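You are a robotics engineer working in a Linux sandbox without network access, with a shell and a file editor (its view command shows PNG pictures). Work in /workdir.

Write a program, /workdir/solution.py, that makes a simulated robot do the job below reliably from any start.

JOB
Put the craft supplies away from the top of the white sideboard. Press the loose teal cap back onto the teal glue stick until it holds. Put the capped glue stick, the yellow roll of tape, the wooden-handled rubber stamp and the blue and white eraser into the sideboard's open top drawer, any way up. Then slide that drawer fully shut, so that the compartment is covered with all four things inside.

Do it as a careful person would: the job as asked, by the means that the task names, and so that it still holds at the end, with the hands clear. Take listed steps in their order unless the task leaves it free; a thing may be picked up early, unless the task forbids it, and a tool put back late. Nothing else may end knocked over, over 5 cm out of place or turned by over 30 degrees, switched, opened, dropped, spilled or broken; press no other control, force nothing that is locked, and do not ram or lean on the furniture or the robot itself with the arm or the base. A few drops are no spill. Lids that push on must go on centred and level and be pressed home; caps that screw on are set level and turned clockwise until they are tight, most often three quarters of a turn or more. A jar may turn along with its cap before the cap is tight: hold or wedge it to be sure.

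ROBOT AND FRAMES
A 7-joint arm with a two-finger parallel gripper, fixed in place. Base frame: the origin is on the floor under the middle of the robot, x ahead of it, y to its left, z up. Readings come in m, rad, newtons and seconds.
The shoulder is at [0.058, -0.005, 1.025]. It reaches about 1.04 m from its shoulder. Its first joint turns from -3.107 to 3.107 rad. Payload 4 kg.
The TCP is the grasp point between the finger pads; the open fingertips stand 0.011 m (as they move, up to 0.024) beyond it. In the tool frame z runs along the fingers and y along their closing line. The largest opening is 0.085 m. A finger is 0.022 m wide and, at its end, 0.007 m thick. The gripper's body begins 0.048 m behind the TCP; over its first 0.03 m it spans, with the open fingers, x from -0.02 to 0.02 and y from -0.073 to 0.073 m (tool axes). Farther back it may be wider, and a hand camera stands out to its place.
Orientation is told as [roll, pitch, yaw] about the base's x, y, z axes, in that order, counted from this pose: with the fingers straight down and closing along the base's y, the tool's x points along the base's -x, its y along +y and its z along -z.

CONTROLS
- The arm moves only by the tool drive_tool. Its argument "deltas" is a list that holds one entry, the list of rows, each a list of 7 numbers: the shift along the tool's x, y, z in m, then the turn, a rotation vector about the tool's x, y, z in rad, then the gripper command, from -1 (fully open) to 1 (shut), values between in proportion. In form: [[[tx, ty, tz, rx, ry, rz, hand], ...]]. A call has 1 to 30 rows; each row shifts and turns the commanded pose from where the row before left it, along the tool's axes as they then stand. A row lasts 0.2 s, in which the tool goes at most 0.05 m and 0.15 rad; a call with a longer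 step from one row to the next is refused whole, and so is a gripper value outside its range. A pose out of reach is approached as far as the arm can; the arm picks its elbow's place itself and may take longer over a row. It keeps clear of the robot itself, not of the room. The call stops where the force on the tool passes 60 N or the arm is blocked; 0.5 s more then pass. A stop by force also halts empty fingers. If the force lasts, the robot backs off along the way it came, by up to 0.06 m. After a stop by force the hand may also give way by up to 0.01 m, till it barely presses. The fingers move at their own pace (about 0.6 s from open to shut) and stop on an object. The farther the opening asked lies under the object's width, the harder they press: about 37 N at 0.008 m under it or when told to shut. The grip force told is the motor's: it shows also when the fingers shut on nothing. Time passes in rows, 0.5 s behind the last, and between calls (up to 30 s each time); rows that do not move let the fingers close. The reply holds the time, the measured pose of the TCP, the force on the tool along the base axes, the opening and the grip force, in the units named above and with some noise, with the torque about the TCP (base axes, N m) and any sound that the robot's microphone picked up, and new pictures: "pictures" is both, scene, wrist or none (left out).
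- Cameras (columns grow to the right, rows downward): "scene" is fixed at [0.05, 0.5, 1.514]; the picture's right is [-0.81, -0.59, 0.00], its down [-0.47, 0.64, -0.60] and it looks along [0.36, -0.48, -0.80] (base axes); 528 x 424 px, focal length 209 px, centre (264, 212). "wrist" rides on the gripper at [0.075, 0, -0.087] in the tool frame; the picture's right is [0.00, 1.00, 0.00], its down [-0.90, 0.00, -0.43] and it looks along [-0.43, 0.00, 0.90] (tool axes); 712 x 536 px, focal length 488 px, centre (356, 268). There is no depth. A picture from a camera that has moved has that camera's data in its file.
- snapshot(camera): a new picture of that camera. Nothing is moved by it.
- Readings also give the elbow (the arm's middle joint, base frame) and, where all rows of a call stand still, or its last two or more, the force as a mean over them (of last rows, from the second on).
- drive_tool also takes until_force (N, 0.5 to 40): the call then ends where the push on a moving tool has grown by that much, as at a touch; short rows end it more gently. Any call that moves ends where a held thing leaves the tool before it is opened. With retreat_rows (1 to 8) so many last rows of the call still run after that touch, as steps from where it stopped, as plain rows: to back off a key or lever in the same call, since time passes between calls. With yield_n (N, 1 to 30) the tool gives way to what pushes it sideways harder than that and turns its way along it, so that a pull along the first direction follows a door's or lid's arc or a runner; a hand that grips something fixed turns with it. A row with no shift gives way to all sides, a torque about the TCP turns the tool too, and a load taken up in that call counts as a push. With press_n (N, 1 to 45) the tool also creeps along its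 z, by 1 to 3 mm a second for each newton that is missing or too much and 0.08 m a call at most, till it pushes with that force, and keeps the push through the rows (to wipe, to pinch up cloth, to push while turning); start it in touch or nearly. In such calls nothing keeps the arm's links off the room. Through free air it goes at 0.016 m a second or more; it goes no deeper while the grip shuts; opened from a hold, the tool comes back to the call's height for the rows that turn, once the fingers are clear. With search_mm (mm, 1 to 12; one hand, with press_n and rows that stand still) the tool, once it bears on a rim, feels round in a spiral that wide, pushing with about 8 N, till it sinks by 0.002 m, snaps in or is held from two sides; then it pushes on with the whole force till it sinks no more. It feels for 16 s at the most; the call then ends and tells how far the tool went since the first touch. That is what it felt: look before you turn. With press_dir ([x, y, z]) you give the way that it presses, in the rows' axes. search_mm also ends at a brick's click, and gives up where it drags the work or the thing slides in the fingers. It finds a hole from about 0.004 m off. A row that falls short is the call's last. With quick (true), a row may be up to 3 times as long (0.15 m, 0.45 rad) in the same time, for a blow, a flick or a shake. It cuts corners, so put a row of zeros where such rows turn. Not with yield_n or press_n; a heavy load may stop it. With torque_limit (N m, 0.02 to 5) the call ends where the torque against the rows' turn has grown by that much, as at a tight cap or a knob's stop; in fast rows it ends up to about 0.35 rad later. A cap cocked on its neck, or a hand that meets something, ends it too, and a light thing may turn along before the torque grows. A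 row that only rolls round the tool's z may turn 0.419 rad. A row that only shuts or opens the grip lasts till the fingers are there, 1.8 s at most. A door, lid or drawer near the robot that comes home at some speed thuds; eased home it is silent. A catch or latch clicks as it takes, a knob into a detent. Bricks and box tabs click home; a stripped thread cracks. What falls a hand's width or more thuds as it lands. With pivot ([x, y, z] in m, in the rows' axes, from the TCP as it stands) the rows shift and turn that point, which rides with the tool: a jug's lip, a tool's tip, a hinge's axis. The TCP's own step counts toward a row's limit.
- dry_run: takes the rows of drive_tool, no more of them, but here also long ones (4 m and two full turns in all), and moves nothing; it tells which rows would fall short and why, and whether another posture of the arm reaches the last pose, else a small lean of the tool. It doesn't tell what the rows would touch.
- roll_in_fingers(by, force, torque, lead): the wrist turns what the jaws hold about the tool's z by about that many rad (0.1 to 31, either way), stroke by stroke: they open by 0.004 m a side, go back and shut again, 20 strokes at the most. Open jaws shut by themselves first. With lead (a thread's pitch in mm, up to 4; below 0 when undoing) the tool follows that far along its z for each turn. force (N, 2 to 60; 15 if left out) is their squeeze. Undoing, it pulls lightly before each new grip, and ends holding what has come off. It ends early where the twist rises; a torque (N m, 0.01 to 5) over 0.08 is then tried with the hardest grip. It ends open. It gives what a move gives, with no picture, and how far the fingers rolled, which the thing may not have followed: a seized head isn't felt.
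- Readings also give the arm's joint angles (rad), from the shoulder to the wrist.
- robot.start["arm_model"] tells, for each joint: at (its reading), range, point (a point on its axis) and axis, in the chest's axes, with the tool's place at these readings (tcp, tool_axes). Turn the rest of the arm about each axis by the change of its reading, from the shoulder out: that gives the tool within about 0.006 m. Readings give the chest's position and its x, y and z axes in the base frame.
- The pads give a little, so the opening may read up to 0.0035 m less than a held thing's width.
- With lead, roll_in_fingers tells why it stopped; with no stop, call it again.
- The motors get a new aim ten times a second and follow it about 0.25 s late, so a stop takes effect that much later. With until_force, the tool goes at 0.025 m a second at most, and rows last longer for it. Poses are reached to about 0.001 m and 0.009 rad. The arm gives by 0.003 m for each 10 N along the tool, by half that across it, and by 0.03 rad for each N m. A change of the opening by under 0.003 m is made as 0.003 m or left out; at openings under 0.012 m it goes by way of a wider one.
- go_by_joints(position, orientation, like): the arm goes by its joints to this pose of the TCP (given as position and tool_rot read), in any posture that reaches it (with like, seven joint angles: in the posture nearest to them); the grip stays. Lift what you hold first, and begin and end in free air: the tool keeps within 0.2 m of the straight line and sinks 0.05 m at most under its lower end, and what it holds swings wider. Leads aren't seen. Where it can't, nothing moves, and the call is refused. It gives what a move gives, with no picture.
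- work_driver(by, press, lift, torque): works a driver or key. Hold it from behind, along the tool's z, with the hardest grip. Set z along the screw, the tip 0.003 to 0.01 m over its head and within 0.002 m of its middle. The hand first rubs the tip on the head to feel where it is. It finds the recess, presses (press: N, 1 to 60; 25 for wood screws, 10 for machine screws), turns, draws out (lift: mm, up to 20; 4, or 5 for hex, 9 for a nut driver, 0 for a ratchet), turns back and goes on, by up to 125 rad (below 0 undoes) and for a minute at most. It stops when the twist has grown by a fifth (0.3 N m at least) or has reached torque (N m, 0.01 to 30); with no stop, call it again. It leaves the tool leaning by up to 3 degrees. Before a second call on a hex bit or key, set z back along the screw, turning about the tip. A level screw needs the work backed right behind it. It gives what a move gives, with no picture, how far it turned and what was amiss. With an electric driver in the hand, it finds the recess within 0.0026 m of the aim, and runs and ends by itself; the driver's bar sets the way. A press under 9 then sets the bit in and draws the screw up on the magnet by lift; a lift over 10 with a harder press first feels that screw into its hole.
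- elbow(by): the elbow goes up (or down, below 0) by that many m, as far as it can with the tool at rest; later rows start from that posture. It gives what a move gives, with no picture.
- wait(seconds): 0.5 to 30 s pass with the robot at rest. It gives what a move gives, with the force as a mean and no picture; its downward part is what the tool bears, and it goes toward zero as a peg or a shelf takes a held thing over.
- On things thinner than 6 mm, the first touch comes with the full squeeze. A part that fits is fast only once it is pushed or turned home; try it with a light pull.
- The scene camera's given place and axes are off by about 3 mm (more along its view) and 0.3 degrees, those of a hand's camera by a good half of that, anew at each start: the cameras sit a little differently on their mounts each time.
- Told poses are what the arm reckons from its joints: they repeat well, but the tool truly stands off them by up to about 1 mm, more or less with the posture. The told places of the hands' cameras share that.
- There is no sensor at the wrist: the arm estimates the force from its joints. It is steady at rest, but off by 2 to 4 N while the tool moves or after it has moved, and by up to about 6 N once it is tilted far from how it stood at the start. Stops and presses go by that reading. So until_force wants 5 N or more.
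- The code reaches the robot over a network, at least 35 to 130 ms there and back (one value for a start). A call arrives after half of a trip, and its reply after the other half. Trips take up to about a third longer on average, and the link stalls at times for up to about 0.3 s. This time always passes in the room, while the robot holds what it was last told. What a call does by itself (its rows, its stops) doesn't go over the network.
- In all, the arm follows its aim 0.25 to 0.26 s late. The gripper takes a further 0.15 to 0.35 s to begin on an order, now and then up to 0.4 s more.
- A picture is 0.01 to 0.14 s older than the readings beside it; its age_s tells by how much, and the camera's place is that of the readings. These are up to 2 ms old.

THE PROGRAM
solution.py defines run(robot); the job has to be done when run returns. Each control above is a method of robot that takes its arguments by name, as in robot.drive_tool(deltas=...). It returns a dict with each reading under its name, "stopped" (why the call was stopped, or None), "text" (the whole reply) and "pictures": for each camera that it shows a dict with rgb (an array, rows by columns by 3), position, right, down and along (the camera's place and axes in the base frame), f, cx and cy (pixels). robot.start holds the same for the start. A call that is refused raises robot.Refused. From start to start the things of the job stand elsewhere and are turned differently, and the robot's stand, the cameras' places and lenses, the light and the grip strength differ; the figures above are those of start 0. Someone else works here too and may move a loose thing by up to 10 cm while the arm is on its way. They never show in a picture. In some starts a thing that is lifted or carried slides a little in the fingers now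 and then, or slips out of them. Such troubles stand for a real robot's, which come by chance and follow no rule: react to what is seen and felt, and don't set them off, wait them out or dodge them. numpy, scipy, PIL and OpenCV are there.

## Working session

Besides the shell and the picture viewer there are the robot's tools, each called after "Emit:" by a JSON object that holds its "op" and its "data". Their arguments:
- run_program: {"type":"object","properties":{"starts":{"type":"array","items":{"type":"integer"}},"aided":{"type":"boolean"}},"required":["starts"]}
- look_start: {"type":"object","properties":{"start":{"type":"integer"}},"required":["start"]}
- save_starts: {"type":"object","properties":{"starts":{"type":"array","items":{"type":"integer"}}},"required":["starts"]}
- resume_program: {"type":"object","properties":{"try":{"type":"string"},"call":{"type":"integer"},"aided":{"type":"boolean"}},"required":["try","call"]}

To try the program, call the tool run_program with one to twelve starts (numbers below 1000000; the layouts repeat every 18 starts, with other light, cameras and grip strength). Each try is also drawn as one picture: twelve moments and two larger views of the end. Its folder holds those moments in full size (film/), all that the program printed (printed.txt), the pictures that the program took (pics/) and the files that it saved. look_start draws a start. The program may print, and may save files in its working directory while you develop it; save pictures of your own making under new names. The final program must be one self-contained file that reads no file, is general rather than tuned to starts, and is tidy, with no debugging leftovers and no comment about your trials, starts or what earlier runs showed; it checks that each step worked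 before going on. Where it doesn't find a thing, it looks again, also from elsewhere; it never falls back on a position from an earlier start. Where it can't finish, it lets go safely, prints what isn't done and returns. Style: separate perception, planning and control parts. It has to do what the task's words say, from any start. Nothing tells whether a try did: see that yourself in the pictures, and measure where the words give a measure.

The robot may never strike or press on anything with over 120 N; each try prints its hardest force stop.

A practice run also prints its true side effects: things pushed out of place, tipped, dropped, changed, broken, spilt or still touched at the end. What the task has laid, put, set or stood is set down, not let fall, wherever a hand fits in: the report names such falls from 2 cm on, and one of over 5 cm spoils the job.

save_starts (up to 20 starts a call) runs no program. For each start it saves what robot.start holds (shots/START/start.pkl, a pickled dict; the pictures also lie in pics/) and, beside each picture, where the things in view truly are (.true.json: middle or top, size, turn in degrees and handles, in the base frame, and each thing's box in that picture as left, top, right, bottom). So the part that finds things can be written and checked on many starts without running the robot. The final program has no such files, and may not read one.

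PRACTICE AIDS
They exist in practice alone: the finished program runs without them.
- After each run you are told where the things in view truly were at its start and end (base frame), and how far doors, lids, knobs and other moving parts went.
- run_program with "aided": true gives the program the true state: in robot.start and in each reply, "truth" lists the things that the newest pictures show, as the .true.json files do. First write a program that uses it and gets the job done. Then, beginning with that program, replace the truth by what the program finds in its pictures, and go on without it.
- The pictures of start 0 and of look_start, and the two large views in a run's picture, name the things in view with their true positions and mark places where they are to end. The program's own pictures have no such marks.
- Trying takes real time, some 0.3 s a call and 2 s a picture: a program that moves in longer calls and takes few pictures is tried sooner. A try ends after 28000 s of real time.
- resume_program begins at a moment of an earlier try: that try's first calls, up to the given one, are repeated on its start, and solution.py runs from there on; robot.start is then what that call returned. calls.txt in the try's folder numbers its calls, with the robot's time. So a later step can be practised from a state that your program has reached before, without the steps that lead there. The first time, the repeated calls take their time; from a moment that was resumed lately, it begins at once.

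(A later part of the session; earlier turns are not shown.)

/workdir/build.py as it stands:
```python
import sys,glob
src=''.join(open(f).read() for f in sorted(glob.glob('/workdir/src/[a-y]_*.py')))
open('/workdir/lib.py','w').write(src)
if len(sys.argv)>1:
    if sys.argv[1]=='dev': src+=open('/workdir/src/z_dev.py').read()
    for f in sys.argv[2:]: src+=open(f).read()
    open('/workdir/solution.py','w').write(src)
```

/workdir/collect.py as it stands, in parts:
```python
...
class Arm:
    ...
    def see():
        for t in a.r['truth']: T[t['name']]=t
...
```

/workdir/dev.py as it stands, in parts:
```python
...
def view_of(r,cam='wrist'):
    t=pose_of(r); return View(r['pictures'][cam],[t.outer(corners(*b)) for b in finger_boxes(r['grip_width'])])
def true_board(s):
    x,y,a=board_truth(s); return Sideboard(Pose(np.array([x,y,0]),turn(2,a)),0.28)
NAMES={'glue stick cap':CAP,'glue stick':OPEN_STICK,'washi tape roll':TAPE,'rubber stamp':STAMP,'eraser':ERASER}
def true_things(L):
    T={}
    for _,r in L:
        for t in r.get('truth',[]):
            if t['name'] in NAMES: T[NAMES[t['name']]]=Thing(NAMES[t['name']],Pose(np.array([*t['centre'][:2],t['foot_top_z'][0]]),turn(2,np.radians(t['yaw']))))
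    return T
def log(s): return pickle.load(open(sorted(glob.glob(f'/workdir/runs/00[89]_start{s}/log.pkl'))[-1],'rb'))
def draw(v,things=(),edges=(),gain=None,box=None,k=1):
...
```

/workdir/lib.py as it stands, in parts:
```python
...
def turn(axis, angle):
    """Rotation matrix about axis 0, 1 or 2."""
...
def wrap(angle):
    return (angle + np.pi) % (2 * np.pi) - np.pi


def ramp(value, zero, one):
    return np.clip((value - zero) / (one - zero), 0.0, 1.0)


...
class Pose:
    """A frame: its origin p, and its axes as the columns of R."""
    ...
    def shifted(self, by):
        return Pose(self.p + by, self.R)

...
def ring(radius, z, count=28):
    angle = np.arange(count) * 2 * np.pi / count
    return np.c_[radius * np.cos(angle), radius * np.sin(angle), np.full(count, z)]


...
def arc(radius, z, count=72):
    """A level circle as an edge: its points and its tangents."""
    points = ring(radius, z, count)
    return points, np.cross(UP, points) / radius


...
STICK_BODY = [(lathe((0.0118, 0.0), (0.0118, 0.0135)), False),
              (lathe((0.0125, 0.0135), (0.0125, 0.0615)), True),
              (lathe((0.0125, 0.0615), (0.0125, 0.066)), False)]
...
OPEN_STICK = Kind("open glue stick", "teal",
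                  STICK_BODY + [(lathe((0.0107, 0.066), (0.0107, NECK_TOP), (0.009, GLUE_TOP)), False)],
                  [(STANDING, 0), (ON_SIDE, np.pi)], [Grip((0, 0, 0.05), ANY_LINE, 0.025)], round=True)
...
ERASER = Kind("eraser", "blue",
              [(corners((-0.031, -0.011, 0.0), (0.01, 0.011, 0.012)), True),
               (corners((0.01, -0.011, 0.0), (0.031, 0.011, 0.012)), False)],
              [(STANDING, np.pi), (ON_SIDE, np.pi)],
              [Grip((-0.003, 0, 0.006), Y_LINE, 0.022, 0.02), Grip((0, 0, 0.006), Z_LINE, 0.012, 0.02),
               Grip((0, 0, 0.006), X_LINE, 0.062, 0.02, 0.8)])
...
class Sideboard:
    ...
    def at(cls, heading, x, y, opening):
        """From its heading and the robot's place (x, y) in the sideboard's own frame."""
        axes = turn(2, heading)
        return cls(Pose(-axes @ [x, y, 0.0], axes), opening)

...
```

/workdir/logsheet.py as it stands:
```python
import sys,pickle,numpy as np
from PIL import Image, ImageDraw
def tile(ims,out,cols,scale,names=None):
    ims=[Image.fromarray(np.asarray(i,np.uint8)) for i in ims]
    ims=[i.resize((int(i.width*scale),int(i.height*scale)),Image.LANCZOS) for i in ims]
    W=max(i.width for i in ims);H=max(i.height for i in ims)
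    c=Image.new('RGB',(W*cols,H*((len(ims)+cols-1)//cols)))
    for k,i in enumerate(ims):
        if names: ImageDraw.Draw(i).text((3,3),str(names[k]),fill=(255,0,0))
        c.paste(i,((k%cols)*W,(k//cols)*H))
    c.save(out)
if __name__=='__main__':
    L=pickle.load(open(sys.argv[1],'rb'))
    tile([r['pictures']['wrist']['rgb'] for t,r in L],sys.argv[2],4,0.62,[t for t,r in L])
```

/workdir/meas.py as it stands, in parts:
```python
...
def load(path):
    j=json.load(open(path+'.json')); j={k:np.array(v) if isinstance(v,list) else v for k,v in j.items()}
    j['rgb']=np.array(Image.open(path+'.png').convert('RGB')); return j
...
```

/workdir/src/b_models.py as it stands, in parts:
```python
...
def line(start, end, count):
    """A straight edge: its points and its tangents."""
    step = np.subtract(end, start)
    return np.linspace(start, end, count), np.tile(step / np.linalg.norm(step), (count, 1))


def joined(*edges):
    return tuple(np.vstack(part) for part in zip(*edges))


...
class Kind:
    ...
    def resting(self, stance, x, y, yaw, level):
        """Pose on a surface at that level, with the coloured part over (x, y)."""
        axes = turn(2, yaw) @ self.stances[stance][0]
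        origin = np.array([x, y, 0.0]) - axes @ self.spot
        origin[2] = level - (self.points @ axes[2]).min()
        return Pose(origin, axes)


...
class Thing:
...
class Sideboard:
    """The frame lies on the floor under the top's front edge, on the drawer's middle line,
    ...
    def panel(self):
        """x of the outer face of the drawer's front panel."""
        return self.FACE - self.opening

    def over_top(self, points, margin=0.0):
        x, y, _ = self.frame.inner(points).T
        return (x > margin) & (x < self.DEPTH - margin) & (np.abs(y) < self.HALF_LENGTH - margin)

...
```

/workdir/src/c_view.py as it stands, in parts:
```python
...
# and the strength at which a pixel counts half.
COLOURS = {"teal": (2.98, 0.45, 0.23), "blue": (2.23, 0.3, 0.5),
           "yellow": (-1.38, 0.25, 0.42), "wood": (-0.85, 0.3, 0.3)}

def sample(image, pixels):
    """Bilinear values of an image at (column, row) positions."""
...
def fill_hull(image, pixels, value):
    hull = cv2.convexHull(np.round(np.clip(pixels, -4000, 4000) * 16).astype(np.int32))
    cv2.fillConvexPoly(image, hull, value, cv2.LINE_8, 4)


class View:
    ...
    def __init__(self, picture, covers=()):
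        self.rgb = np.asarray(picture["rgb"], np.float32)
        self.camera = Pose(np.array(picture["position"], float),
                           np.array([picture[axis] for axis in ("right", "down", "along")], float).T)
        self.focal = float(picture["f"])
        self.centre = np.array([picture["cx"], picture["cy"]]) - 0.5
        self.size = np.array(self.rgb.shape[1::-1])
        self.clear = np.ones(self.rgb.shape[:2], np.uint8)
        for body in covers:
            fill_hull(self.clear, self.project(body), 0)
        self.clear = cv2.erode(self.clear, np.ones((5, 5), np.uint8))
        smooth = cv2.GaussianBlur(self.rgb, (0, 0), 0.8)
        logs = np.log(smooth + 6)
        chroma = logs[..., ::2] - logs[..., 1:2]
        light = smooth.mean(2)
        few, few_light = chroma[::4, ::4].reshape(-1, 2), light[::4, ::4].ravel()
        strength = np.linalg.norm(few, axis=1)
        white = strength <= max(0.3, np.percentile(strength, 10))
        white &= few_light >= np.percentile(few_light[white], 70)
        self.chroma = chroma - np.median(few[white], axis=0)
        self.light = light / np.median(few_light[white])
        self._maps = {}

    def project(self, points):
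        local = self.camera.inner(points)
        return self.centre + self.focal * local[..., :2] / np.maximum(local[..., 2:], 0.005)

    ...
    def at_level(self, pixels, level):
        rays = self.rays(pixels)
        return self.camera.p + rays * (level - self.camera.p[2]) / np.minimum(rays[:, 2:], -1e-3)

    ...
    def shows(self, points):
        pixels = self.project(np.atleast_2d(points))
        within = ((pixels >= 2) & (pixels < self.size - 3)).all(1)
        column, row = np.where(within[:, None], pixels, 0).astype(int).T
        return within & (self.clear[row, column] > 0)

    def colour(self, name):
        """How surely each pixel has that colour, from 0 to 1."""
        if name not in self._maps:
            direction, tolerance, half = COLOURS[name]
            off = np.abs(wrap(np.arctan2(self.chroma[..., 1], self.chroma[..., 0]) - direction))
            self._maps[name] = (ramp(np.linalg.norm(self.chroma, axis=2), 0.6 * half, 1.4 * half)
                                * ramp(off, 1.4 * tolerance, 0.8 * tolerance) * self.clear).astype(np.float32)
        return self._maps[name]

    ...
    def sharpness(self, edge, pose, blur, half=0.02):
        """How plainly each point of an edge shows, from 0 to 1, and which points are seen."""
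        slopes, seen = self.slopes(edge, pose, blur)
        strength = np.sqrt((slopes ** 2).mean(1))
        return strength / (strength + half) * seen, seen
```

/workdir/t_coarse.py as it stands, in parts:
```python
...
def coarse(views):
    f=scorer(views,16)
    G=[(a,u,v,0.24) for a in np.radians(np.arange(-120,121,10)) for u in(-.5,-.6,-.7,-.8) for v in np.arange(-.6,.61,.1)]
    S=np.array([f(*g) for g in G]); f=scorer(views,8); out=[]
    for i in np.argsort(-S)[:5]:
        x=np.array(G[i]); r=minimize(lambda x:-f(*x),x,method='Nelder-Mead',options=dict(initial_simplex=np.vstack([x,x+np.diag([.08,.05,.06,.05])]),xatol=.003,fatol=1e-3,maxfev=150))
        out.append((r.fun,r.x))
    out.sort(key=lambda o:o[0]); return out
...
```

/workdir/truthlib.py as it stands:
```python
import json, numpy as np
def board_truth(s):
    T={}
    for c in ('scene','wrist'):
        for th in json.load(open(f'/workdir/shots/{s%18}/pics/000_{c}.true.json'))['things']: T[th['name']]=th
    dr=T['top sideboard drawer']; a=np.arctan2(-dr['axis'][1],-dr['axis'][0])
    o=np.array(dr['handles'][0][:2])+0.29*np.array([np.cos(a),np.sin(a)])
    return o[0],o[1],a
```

View /workdir/v/a.png

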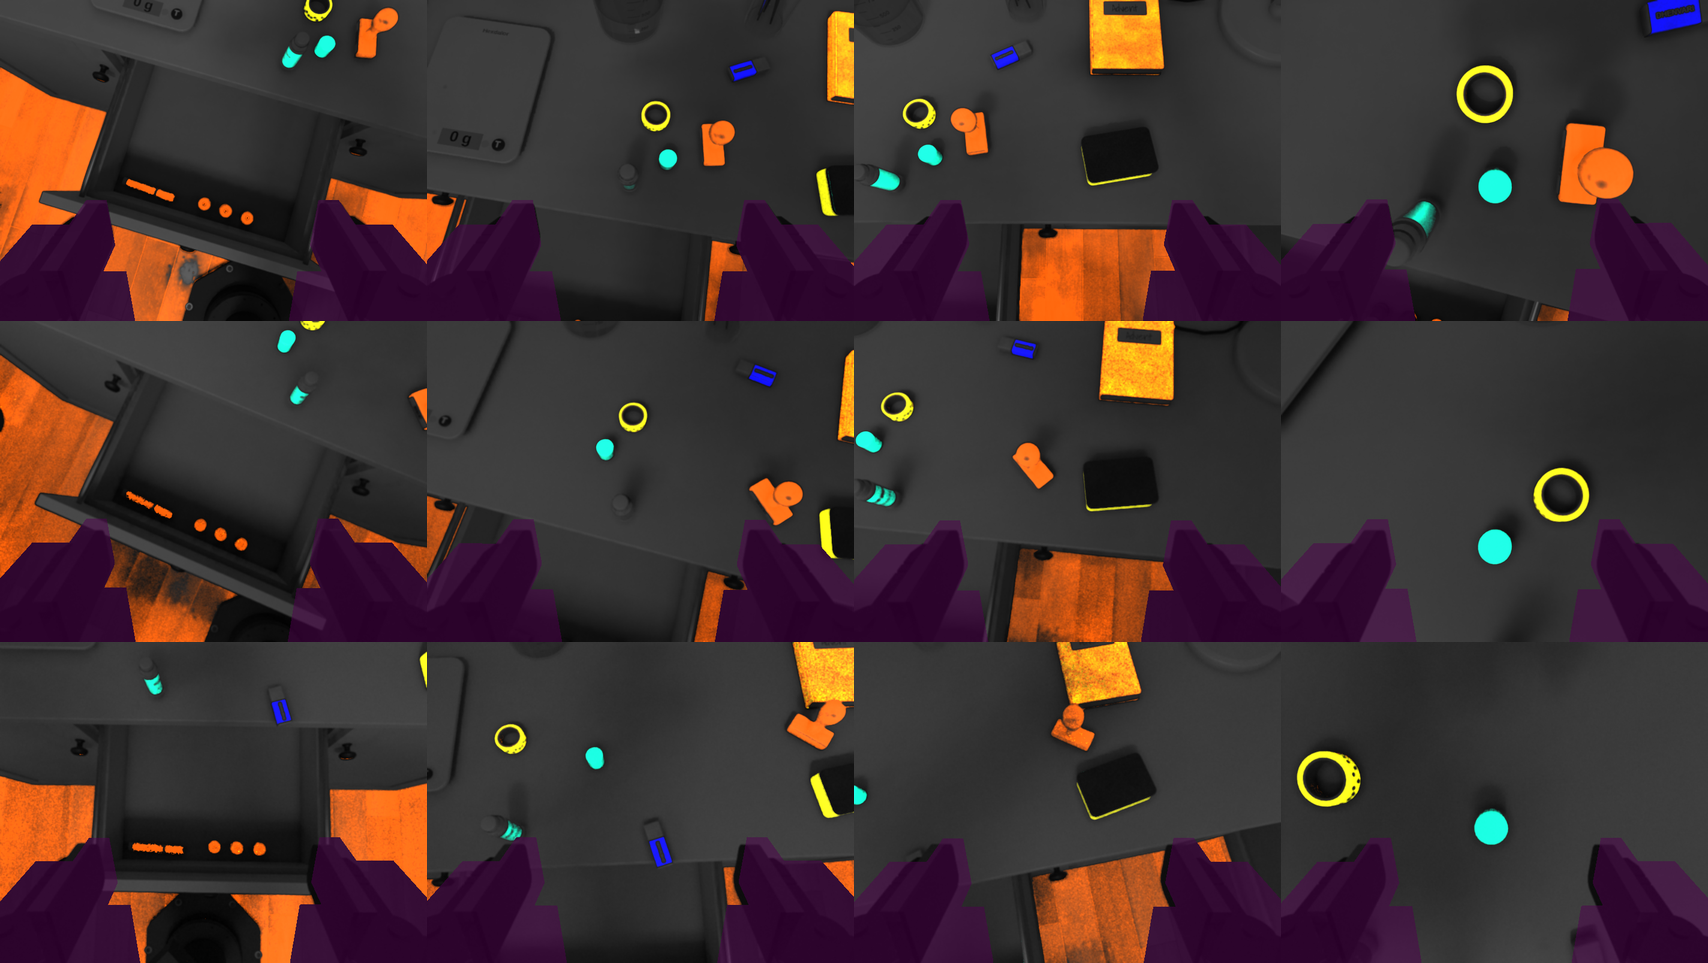

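```bash
cd /workdir && python - <<'E'
import re
s=open('src/c_view.py').read()
s=s.replace('''COLOURS = {"teal": (2.98, 0.45, 0.23), "blue": (2.23, 0.3, 0.5),
           "yellow": (-1.38, 0.25, 0.42), "wood": (-0.85, 0.3, 0.3)}''','''COLOURS = {"teal": (2.92, 0.3, 0.18), "blue": (2.2, 0.25, 0.38),
           "yellow": (-1.35, 0.17, 0.38), "wood": (-0.93, 0.18, 0.27)}''')
s=s.replace("np.ones((5, 5), np.uint8))\n        smooth","np.ones((9, 9), np.uint8))\n        smooth")
s=s.replace('''            self._maps[name] = (ramp(np.linalg.norm(self.chroma, axis=2), 0.6 * half, 1.4 * half)
                                * ramp(off, 1.4 * tolerance, 0.8 * tolerance) * self.clear).astype(np.float32)
''','''            share = (ramp(np.linalg.norm(self.chroma, axis=2), 0.6 * half, 1.4 * half)
                     * ramp(off, 1.4 * tolerance, 0.8 * tolerance)).astype(np.float32)
            lettering = cv2.getStructuringElement(cv2.MORPH_ELLIPSE, (7, 7))
            self._maps[name] = cv2.morphologyEx(share, cv2.MORPH_CLOSE, lettering) * self.clear
''')
open('src/c_view.py','w').write(s)
E
cat > src/d_board.py <<'E'


def climb(score, start, steps, rounds=200):
    """Local maximum of a score, as (score, place)."""
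    start = np.asarray(start, float)
    found = minimize(lambda x: -score(start + x * steps), np.zeros(len(start)), method="Nelder-Mead",
                     options={"initial_simplex": np.vstack([np.zeros(len(start)), np.eye(len(start))]),
                              "xatol": 0.03, "fatol": 1.0, "maxfev": rounds})
    return -found.fun, start + found.x * steps


def rays_hit_box(origins, rays, low, high):
    near, far = (np.float32(low) - origins) / rays, (np.float32(high) - origins) / rays
    return np.maximum(np.minimum(near, far).max(1), 0) < np.maximum(near, far).min(1)


def outline_score(views, spacing):
    """Scores a sideboard by how its outline parts white furniture from the wooden floor."""
    origins, rays, shares = [], [], []
    for view in views:
        step = round(spacing * view.size[0] / 528)
        wood = ramp(view.chroma[..., 0] - view.chroma[..., 1], 0.15, 0.35)
        white = (1 - wood) * ramp(view.light, 0.2, 0.37)
        share = cv2.blur(np.dstack([wood, white]) * view.clear[..., None], (step, step))
        pixels = np.mgrid[step // 2:view.size[0]:step, step // 2:view.size[1]:step].reshape(2, -1).T
        pixels = pixels[view.rays(pixels)[:, 2] < -0.05]
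        origins.append(np.tile(view.camera.p, (len(pixels), 1)))
        rays.append(view.rays(pixels))
        shares.append(share[pixels[:, 1], pixels[:, 0]])
    origins, rays = np.vstack(origins).astype(np.float32), np.vstack(rays).astype(np.float32)
    wood, white = np.vstack(shares).T

    def score(numbers):
        board = Sideboard.at(*numbers)
        axes = board.frame.R.astype(np.float32)
        eye, ray = (origins - board.frame.p.astype(np.float32)) @ axes, rays @ axes + np.float32(1e-9)
        body = rays_hit_box(eye, ray, (board.FACE, -board.HALF_LENGTH, 0),
                            (board.DEPTH, board.HALF_LENGTH, board.TOP))
        drawer = rays_hit_box(eye, ray, (board.panel, -0.235, board.PANEL_FOOT), (0.1, 0.235, 0.77))
        on_floor = eye - ray * (eye[:, 2:] / ray[:, 2:])
        on_top = eye - ray * ((eye[:, 2:] - board.TOP) / ray[:, 2:])
        top = body & (on_top[:, 0] > 0.06) & (np.abs(on_top[:, 1]) < board.HALF_LENGTH)
        floor = (on_floor[:, 0] < board.DEPTH) & (on_floor[:, 0] > -1.3) & (np.abs(on_floor[:, 1]) < 0.9)
        return float(np.where(body | drawer, 0.5 * white - np.where(top, 0.3, 1.5) * wood,
                              floor * (wood - 0.8 * white)).mean())
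    return score


def guess_sideboard(views):
    """Rough places of the sideboard, the likeliest first."""
    grid = list(itertools.product(np.radians(np.arange(-120, 121, 10)), (-0.5, -0.6, -0.7, -0.8),
                                  np.arange(-0.6, 0.61, 0.1), [0.25]))
    grid.sort(key=outline_score(views, 18), reverse=True)
    score = outline_score(views, 9)
    found = [climb(score, start, np.array([0.08, 0.05, 0.06, 0.05]), 150) for start in grid[:5]]
    return [Sideboard.at(*numbers) for _, numbers in sorted(found, key=lambda pair: -pair[0])]


def mean_sharpness(views, edge, pose, blur):
    sharp, seen = np.hstack([view.sharpness(edge, pose, blur) for view in views])
    return float(sharp.sum() / (seen.sum() + 0.1 * len(edge[0])))


def front_edge_score(views, board, blur):
    return mean_sharpness(views, line((0, -0.6, board.TOP), (0, 0.6, board.TOP), 80), board.frame, blur)


def panel_score(views, board, blur):
    edges = [line((x, -board.HALF_PANEL, board.PANEL_TOP), (x, board.HALF_PANEL, board.PANEL_TOP), 30)
             for x in (board.panel, board.panel + board.PANEL_THICKNESS)]
    return mean_sharpness(views, joined(*edges), board.frame, blur)


def knob_score(views, board):
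    """How well the two black door knobs beside the drawer show where they should."""
    disc = np.vstack([ring(0.003, 0, 4), ring(0.008, 0, 8)])
    total = 0.0
    for knob in board.frame.outer(board.DOOR_KNOBS):
        contrasts = [0.0]
        for view in views:
            if view.shows(knob)[0]:
                inner, outer = (sample(view.light, view.project(knob + points @ view.camera.R.T))
                                for points in (disc, ring(0.026, 0, 12)))
                contrasts.append(1 - inner.mean() / (np.percentile(outer, 40) + 0.02))
        total += np.mean(np.sort(contrasts)[-2:]) / 2
    return total


def fit_sideboard(views, guess):
    """Settles a guess on the top's front edge, the door knobs and the drawer's front panel.
    Gives the sideboard and how plainly the weakest of the three showed."""
    def changed(board, heading=0.0, x=0.0, y=0.0, opening=0.0):
        frame = board.frame @ Pose(np.array([x, y, 0.0]), turn(2, heading))
        return Sideboard(frame, float(np.clip(board.opening + opening, 0.0, 0.36)))

    def whole(board, blur):
        return (2 * front_edge_score(views, board, blur) + panel_score(views, board, blur)
                + knob_score(views, board))

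    fronts = [changed(guess, heading, x) for heading in np.arange(-0.1, 0.101, 0.008)
              for x in np.arange(-0.07, 0.071, 0.004)]
    fronts.sort(key=lambda board: -front_edge_score(views, board, 2.0))
    choices = []
    for board in fronts[:8]:
        board = max((changed(board, y=y) for y in np.arange(-0.1, 0.101, 0.005)),
                    key=lambda other: knob_score(views, other))
        choices.append(max((changed(board, opening=more) for more in np.arange(-0.1, 0.101, 0.003)),
                           key=lambda other: panel_score(views, other, 2.0)))
    board = max(choices, key=lambda other: whole(other, 2.0))
    _, change = climb(lambda x: whole(changed(board, *x), 1.5), np.zeros(4), np.array([0.005, 0.002, 0.004, 0.002]))
    board = changed(board, *change)
    return board, min(front_edge_score(views, board, 1.5), panel_score(views, board, 1.5), knob_score(views, board))
E
cat > src/e_find.py <<'E'


def match(view, kind, pose):
    """Overlap of a thing's drawn colour with the colour seen around it: (overlap, share in view)."""
    spot = pose.outer(kind.spot)
    scale = view.scale(spot)
    shrink = max(1, int(scale / 1200))
    half = int((kind.span / 2 * 1.25 + 0.008) * scale / shrink)
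    origin = np.round(view.project(spot)).astype(int) - half * shrink
    first = np.maximum(-(origin // shrink), 0)
    last = np.minimum((view.size - 1 - origin) // shrink + 1, 2 * half)
    if (last <= first).any():
        return 0.0, 0.0
    drawn = np.zeros((2 * half, 2 * half), np.uint8)
    bodies = [(pose.outer(points), coloured) for points, coloured in kind.parts]
    bodies.sort(key=lambda body: -np.linalg.norm(body[0].mean(0) - view.camera.p))
    for points, coloured in bodies:
        fill_hull(drawn, (view.project(points) - origin) / shrink, int(coloured))
    rim = 2 * max(2, round(0.006 * scale / shrink)) + 1
    around = cv2.dilate(drawn, np.ones((rim, rim), np.uint8))
    inside = np.s_[first[1]:last[1], first[0]:last[0]]
    low, high = origin + first * shrink, origin + (last - 1) * shrink + 1
    window = np.s_[low[1]:high[1]:shrink, low[0]:high[0]:shrink]
    colour, visible = view.colour(kind.colour)[window], drawn[inside] & view.clear[window]
    both, area = float((colour * visible).sum()), int(visible.sum())
    either = area + float((colour * around[inside]).sum()) - both
    return both / (either + 1), area / (int(drawn.sum()) + 1)


def likeness(views, kind, pose):
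    """From 0 to 1: how well the views that could show the thing do show it."""
    overlaps, weights = np.array([match(view, kind, pose) for view in views]).T
    if kind.parts[0][0] is STICK_BODY[0][0]:
        sight = np.array([view.camera.p - pose.outer(kind.spot) for view in views])
        slant = np.linalg.norm(np.cross(sight, pose.R[:, 2]), axis=1) / np.linalg.norm(sight, axis=1)
        weights = weights * ramp(slant, 0.15, 0.35)     # the label pales at a grazing angle
    return float(overlaps @ weights / max(weights.sum(), 0.8))


def colour_spots(views, kind, level):
    """Places at a level over which a view has a patch of the thing's colour and about its size."""
    spots = []
    for view in views:
        scale = view.scale(view.at_level(view.centre, level)[0]) / 3
        small = cv2.resize(view.colour(kind.colour), None, fx=1 / 3, fy=1 / 3, interpolation=cv2.INTER_AREA)
        width = max(0.25 * kind.span * scale, 1.0)
        patch = cv2.GaussianBlur(small, (0, 0), width) - 0.8 * cv2.GaussianBlur(small, (0, 0), 2 * width)
        reach = 2 * int(width) + 1
        rows, columns = np.nonzero((patch >= cv2.dilate(patch, np.ones((reach, reach)))) & (patch > 0.04))
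        spots += [(view, np.array([column, row]) * 3 + 1.0) for row, column in zip(rows, columns)]
    return spots


def find(views, kind, level, where, stances=None):
    """The best match of a kind of thing that rests at a level. `where` tells which points count."""
    def thing(stance, place):
        pose = kind.resting(stance, *place, level)
        return Thing(kind, pose, likeness(views, kind, pose) * bool(where(pose.outer(kind.spot))))

    def improved(best, stance, place, step):
        moves = np.diag([step, step, 1.5 * step / max(kind.span / 2, 0.02)])[:3 if kind.stances[stance][1] else 2]
        for _ in range(4):
            before = best
            for move in moves:
                for other_place in (place + move, place - move):
                    other = thing(stance, other_place)
                    if other.likeness > best.likeness:
                        best, place = other, other_place
                        break
            if best is before:
                break
        return best, stance, place

    spots, trials = colour_spots(views, kind, level), []
    for stance in stances or range(len(kind.stances)):
        height = kind.resting(stance, 0, 0, 0, level).outer(kind.spot)[2]
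        places, fresh = [], []
        for view, pixel in spots:
            point = view.at_level(pixel, height)[0]
            if where(point) and all(np.linalg.norm(point - other) > 0.008 for other in places):
                places.append(point)
                yaws = np.arange(0, kind.stances[stance][1] or 0.1, np.pi / 6)
                turned = [(thing(stance, (*point[:2], yaw)), stance, np.array([*point[:2], yaw])) for yaw in yaws]
                fresh += sorted(turned, key=lambda trial: -trial[0].likeness)[:2]
        trials += sorted(fresh, key=lambda trial: -trial[0].likeness)[:5]
    for step, keep in ((0.005, 8), (0.0025, 4), (0.0012, 2), (0.0005, 2)):
        trials.sort(key=lambda trial: -trial[0].likeness)
        trials = [improved(*trial, step) for trial in trials[:keep]]
    if not trials:
        return None
    best, stance, place = max(trials, key=lambda trial: trial[0].likeness)
    if kind in WHITE_ENDS and kind.stances[stance][1]:
        both_ways = [best, thing(stance, place + [0, 0, np.pi])]
        return max(both_ways, key=lambda way: white_end_score(views, way))
    return best


WHITE_ENDS = {ERASER: 1, OPEN_STICK: 3}     # which part tells the ends of a thing apart


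def white_end_score(views, thing):
    """How plainly the outline of a thing's white end shows."""
    points = thing.pose.outer(thing.kind.parts[WHITE_ENDS[thing.kind]][0])
    total = 0.0
    for view in views:
        hull = cv2.convexHull(view.project(points).astype(np.float32), returnPoints=False)[:, 0]
        sides = [(a, b) for a, b in zip(points[hull], points[np.roll(hull, 1)]) if np.linalg.norm(a - b) > 0.004]
        if sides:
            edge = joined(*(line(a, b, int(np.linalg.norm(a - b) / 0.002)) for a, b in sides))
            total += mean_sharpness([view], edge, Pose(np.zeros(3), np.eye(3)), 1.5)
    return total
E
python build.py; cat > t2.py <<'E'
from dev import *
ims=[]
for s in map(int,sys.argv[1:]):
    L=log(s); B=true_board(s)
    V=[view_of(L[0][1],'scene'),view_of(L[0][1])]+[view_of(r) for t,r in L[3:7]]
    t=time.time(); g=guess_sideboard(V[:3]); t1=time.time()-t
    e=lambda b:((b.numbers-B.numbers)*[57.3,1e3,1e3,1e3]).round(1)
    b,q=fit_sideboard(V[2:3],g[0]); t2=time.time()-t-t1
    b2,q2=fit_sideboard(V[2:],b)
    print(s,f'{t1:.1f} {t2:.1f}s',e(g[0]),e(b),round(q,2),e(b2),round(q2,2),np.round([front_edge_score(V[2:],b2,1.5),panel_score(V[2:],b2,1.5),knob_score(V[2:],b2)],2))
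E
python t2.py 0 1 3 4 5 6 7 8 9
cat > t3.py <<'E'
from dev import *
for s in map(int,sys.argv[1:]):
    L=log(s); B=true_board(s); T=true_things(L); V=[view_of(r) for t,r in L[3:7]]
    out=[]; t0=time.time()
    for k,t in T.items():
        f=find(V,k,.8,lambda p:B.over_top(p,-.02))
        name=[n for n in NAMES if NAMES[n] is k][0]; c=[view_of(r) for tag,r in L if tag==name]
        g=find(c,k,.8,lambda p:np.linalg.norm((p-t.middle)[:2])<.12)
        def e(f):
            if f is None: return 'None'
            d=wrap(np.arctan2(f.pose.R[1,0],f.pose.R[0,0])-np.arctan2(t.pose.R[1,0],t.pose.R[0,0]))
            return f"{f.likeness:.2f}{'' if f.upright else 'L'} {np.linalg.norm((f.middle-t.middle)[:2])*1e3:.1f}"+('' if k.round else f" {np.degrees(d):.0f}°")
        out.append(f"{k.name[:4]} {e(f)} / {e(g)}")
    print(s,f'{time.time()-t0:.0f}s',' | '.join(sorted(out)))
E
python t3.py 0 1 3 4 5 6 7 8 9
```

```text
0 1.0 0.4s [ -0.  -21.2   8.4  22.8] [-0.1  4.6 -1.3 -4.6] 0.34 [-0.1 -1.1 -0.   0.9] 0.56 [0.74 0.81 0.56]
1 1.0 0.4s [  1.  -21.9  49.9  17.2] [ 0.1  4.2  3.2 -6.6] 0.35 [ 0.1 -2.   4.2 -0.4] 0.57 [0.74 0.81 0.57]
3 1.1 0.3s [  0.1 -22.8  18.3  22.9] [ 0.1 -1.7  1.4  1.2] 0.31 [ 0.1 -0.5  4.2  0.3] 0.54 [0.74 0.83 0.54]
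4 1.1 0.4s [ -0.6   0.5 -17.3   3.9] [ 0.1 -3.   1.4 -0.4] 0.32 [-0.  -2.   2.1 -1. ] 0.56 [0.74 0.82 0.56]
5 1.0 0.4s [  0.1 -14.4   1.   14.6] [-0.4 -1.7 -2.8  1. ] 0.31 [-0.3 -1.9 -1.3  0.6] 0.49 [0.76 0.8  0.49]
6 1.0 0.3s [ -1.3 -20.8 -18.9  25.4] [ -0.1  15.1 -10.2 -15.6] 0.16 [-0.1 -3.1  1.6  2.7] 0.52 [0.74 0.78 0.52]
7 1.1 0.4s [  0.3 -22.6  -5.5  24.6] [ -0.3   3.8 -11.4  -6.1] 0.34 [-0.1 -1.7 -6.  -0.4] 0.6 [0.7  0.78 0.6 ]
8 1.2 0.4s [  0.2 -13.1  -1.9  13.3] [-0.1  4.5 -1.5 -5.6] 0.35 [-0.1 -1.5 -0.6  0.4] 0.61 [0.75 0.8  0.61]
9 1.2 0.4s [  1.3 -10.6  23.   -0.5] [-0.1  9.3  2.3 -8.1] 0.34 [ 0.   2.2 -0.1 -1.3] 0.59 [0.69 0.8  0.59]
0 1s cap 0.81 0.2 / 0.87 0.5 | eras 0.68 1.2 4° / 0.76 1.2 -0° | open 0.73 1.8 / None | stam 0.89 1.4 -1° / 0.95 1.1 1° | tape 0.73 1.3 / 0.68 0.5
1 1s cap 0.83 1.5 / 0.85 1.7 | eras 0.71 1.0 2° / 0.76 1.5 0° | open 0.72 0.9 / 0.54 64.9 | stam 0.83 1.1 179° / 0.90 2.3 -179° | tape 0.79 1.4 / 0.73 0.8
3 1s cap 0.80 1.2 / 0.94 1.8 | eras 0.70L 3.4 1° / 0.74 1.0 -0° | open 0.68 89.9 / 0.46L 87.5 | stam 0.81 0.6 -180° / 0.91 1.3 -180° | tape 0.73 0.1 / 0.67 1.6
4 1s cap 0.82 1.7 / 0.84 2.2 | eras 0.72 0.6 -5° / 0.73 1.6 -0° | open 0.70 166.2 / None | stam 0.85 1.9 -180° / 0.91 0.4 179° | tape 0.78 2.4 / 0.78 1.6
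5 1s cap 0.80 1.1 / 0.86 2.4 | eras 0.69 2.5 -3° / 0.74 1.7 0° | open 0.72 3.6 / 0.70 53.6 | stam 0.83 1.8 -178° / 0.93 2.7 -179° | tape 0.63 3.1 / 0.72 2.3
6 1s cap 0.84 2.1 / 0.84 1.7 | eras 0.71 1.5 -2° / 0.80 1.4 0° | open 0.77 3.3 / 0.84 83.0 | stam 0.84 2.5 -176° / 0.92 3.0 179° | tape 0.80 2.9 / 0.74 2.5
7 1s cap 0.82 3.0 / 0.88 3.1 | eras 0.65 3.6 1° / 0.70 3.8 1° | open 0.68 147.7 / None | stam 0.79 1.7 -2° / 0.87 3.0 -1° | tape 0.76 3.2 / 0.71 3.2
8 1s cap 0.83 1.0 / 0.88 1.3 | eras 0.82 1.0 2° / 0.80 1.0 1° | open 0.66 49.3 / 0.45L 56.1 | stam 0.87 0.9 -0° / 0.90 1.6 -0° | tape 0.80 0.9 / 0.71 1.2
9 1s cap 0.82 3.1 / 0.82 2.1 | eras 0.65 3.7 -1° / 0.77 1.7 -0° | open 0.60 57.2 / 0.70 58.1 | stam 0.87 3.1 -1° / 0.89 1.9 -0° | tape 0.67 3.0 / 0.81 2.4
```

```bash
cd /workdir && cat > t4.py <<'E'
from dev import *
ims=[]
for run in ('003_start2','004_start2'):
    L=pickle.load(open(f'runs/{run}/log.pkl','rb'))
    for i,r in enumerate(L):
        if not r.get('pictures',{}).get('wrist'): continue
        T=true_things([(0,r)])
        if OPEN_STICK not in T: continue
        v=view_of(r); t=T[OPEN_STICK]; P=t.pose.outer([0,0,.07]); d=v.camera.p-P
        if not v.shows(P)[0] or np.linalg.norm(d)>.26: continue
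        print(run,i,np.linalg.norm(d).round(3),np.degrees(np.arctan2(np.hypot(*d[:2]),d[2])).round())
        q=v.project(P).astype(int); h=int(.022*v.scale(P))
        ims.append(cv2.resize(draw(v,box=(q[0]-h,q[1]-h,q[0]+h,q[1]+h),k=1),(420,420),interpolation=cv2.INTER_CUBIC))
tile(ims[:8],'v/a.png',4,1)
E
python t4.py
```

```text
003_start2 4 0.221 8.0
003_start2 5 0.163 10.0
004_start2 0 0.159 57.0
004_start2 1 0.158 75.0
004_start2 2 0.16 61.0
```

View /workdir/v/a.png

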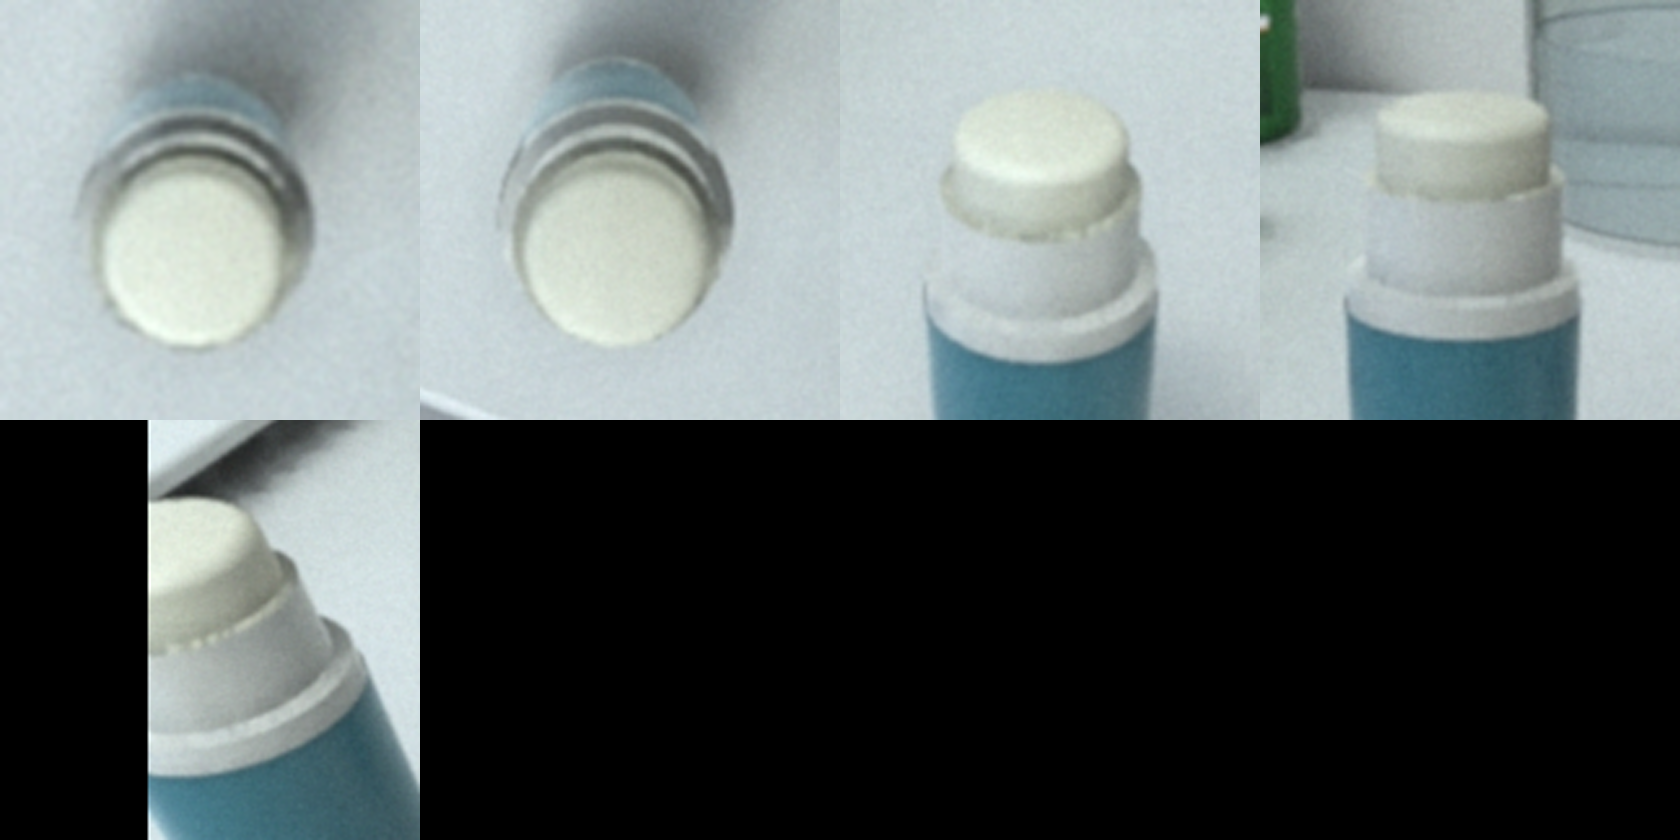

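```bash
cd /workdir && cat > src/f_rims.py <<'E'


def open_rims(view, rims, pose):
    """Those parts of a round thing's rims, given as (radius, height), that a view can see."""
    eye, edges = pose.inner(view.camera.p), []
    for radius, z in rims:
        points, tangents = arc(radius, z)
        free = view.shows(pose.outer(points))
        for wide, above in rims:
            if above > z:
                passing = points + (eye - points) * (above - z) / (eye[2] - z)
                free &= np.hypot(*passing[:, :2].T) > wide + 0.0003
        edges.append((points[free], tangents[free]))
    return joined(*edges)


def fit_rims(view, rims, pose, reach):
    """Shifts an upright round thing on its level until its rims lie on the view's edges.
    Gives its pose and how plainly they show."""
    def shift(by):
        return pose.shifted([*by, 0.0])

    edge = open_rims(view, rims, pose)
    if len(edge[0]) < 30:
        return pose, 0.0
    steps = np.arange(-reach, reach + 1e-9, 0.0005)
    pose = shift(max(itertools.product(steps, steps), key=lambda by: view.sharpness(edge, shift(by), 1.4, 0.04)[0].sum()))
    edge = open_rims(view, rims, pose)
    if len(edge[0]) < 30:
        return pose, 0.0
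    score, by = climb(lambda by: view.sharpness(edge, shift(by), 1.0, 0.04)[0].mean(), np.zeros(2), 0.0003)
    return shift(by), score
E
python build.py; cat > t5.py <<'E'
from dev import *
rims=[[.0125,.0615],[.0125,.0655],[.0107,.0655],[.0107,.076],[.0092,.083]]
D=[]
for s in (0,1,3,4,5,6,7,8,9):
    L=log(s); t=true_things(L)[OPEN_STICK]
    for tag,r in L[7:]:
        v=view_of(r); P=t.pose.outer([0,0,.076])
        if v.shows(t.pose.outer(ring(.014,.076))).all() and np.linalg.norm(P-v.camera.p)<.23: D.append([s,v,t.pose,t.pose])
L=pickle.load(open('runs/004_start2/log.pkl','rb'))
print(len(D))
for it in range(3):
    for d in D: d[2],q=fit_rims(d[1],rims,d[2],.005 if it==0 else .001); d[4:]=[q]
    for i in (1,2,3,4,0):
        E=[]
        for s,v,p,_,q in D:
            e=open_rims(v,rims,p); m=(abs(e[0][:,2]-rims[i][1])<1e-9)&(abs(np.hypot(*e[0][:,:2].T)-rims[i][0])<1e-9); E.append((e[0][m],e[1][m]))
        def sc(x):
            return sum(v.sharpness((e[0]*[1+x[0]/rims[i][0],1+x[0]/rims[i][0],1]+[0,0,x[1]],e[1]),p,1.0,.04)[0].sum() for (s,v,p,_,q),e in zip(D,E) if len(e[0]))/sum(len(e[0]) for e in E)
        f,x=climb(sc,[0,0],np.array([.0002,.0006]))
        print(it,i,round(f,2),(np.array(rims[i])+x)*1e3,end=' | ')
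        if i: rims[i]=list(np.array(rims[i])+x*.7)
    print()
ims=[]
for s,v,p,t,q in D:
    P=p.outer([0,0,.072]); c=v.project(P).astype(int); d=v.camera.p-P
    print(s,round(q,2),(p.p-t.p)[:2]*1e3,round(np.degrees(np.arctan2(np.hypot(*d[:2]),d[2]))),end=' | ')
    ims.append(draw(v,edges=[p.outer(open_rims(v,rims,p)[0])],box=(c[0]-70,c[1]-70,c[0]+70,c[1]+70),k=3))
tile(ims[:12],'v/a.png',4,1)
E
python t5.py
```

```text
14
0 1 0.56 [12.5231 65.3175] | 0 2 0.61 [10.7936 66.5418] | 0 3 0.62 [10.6289 76.0868] | 0 4 0.44 [ 8.7455 82.2069] | 0 0 0.61 [11.449 57.849] | 
1 1 0.56 [12.5839 65.5555] | 1 2 0.61 [10.84   66.6264] | 1 3 0.61 [10.4653 75.1475] | 1 4 0.46 [ 8.7163 82.1741] | 1 0 0.63 [11.8267 58.9265] | 
2 1 0.56 [12.5627 65.1994] | 2 2 0.6 [10.825  66.4491] | 2 3 0.63 [10.5159 75.3267] | 2 4 0.46 [ 8.6842 82.1558] | 2 0 0.63 [11.8319 58.7384] | 
0 0.54 [ 2.1117 -0.2609] 19 | 0 0.51 [0.5377 0.0227] 4 | 0 0.52 [ 1.0523 -1.671 ] 28 | 1 0.58 [-0.2933  0.0005] 14 | 3 0.56 [-1.5185 -1.8529] 14 | 4 0.55 [-0.1737 -1.9723] 14 | 5 0.49 [0.8078 2.9032] 11 | 5 0.58 [0.4103 1.2865] 13 | 6 0.55 [0.0796 2.8072] 25 | 6 0.6 [-0.0892  2.3637] 14 | 7 0.54 [-3.2372  1.9603] 14 | 8 0.61 [0.226  0.9652] 14 | 9 0.53 [-1.7766  0.6699] 16 | 9 0.55 [-2.4063  0.5829] 14 | 
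```

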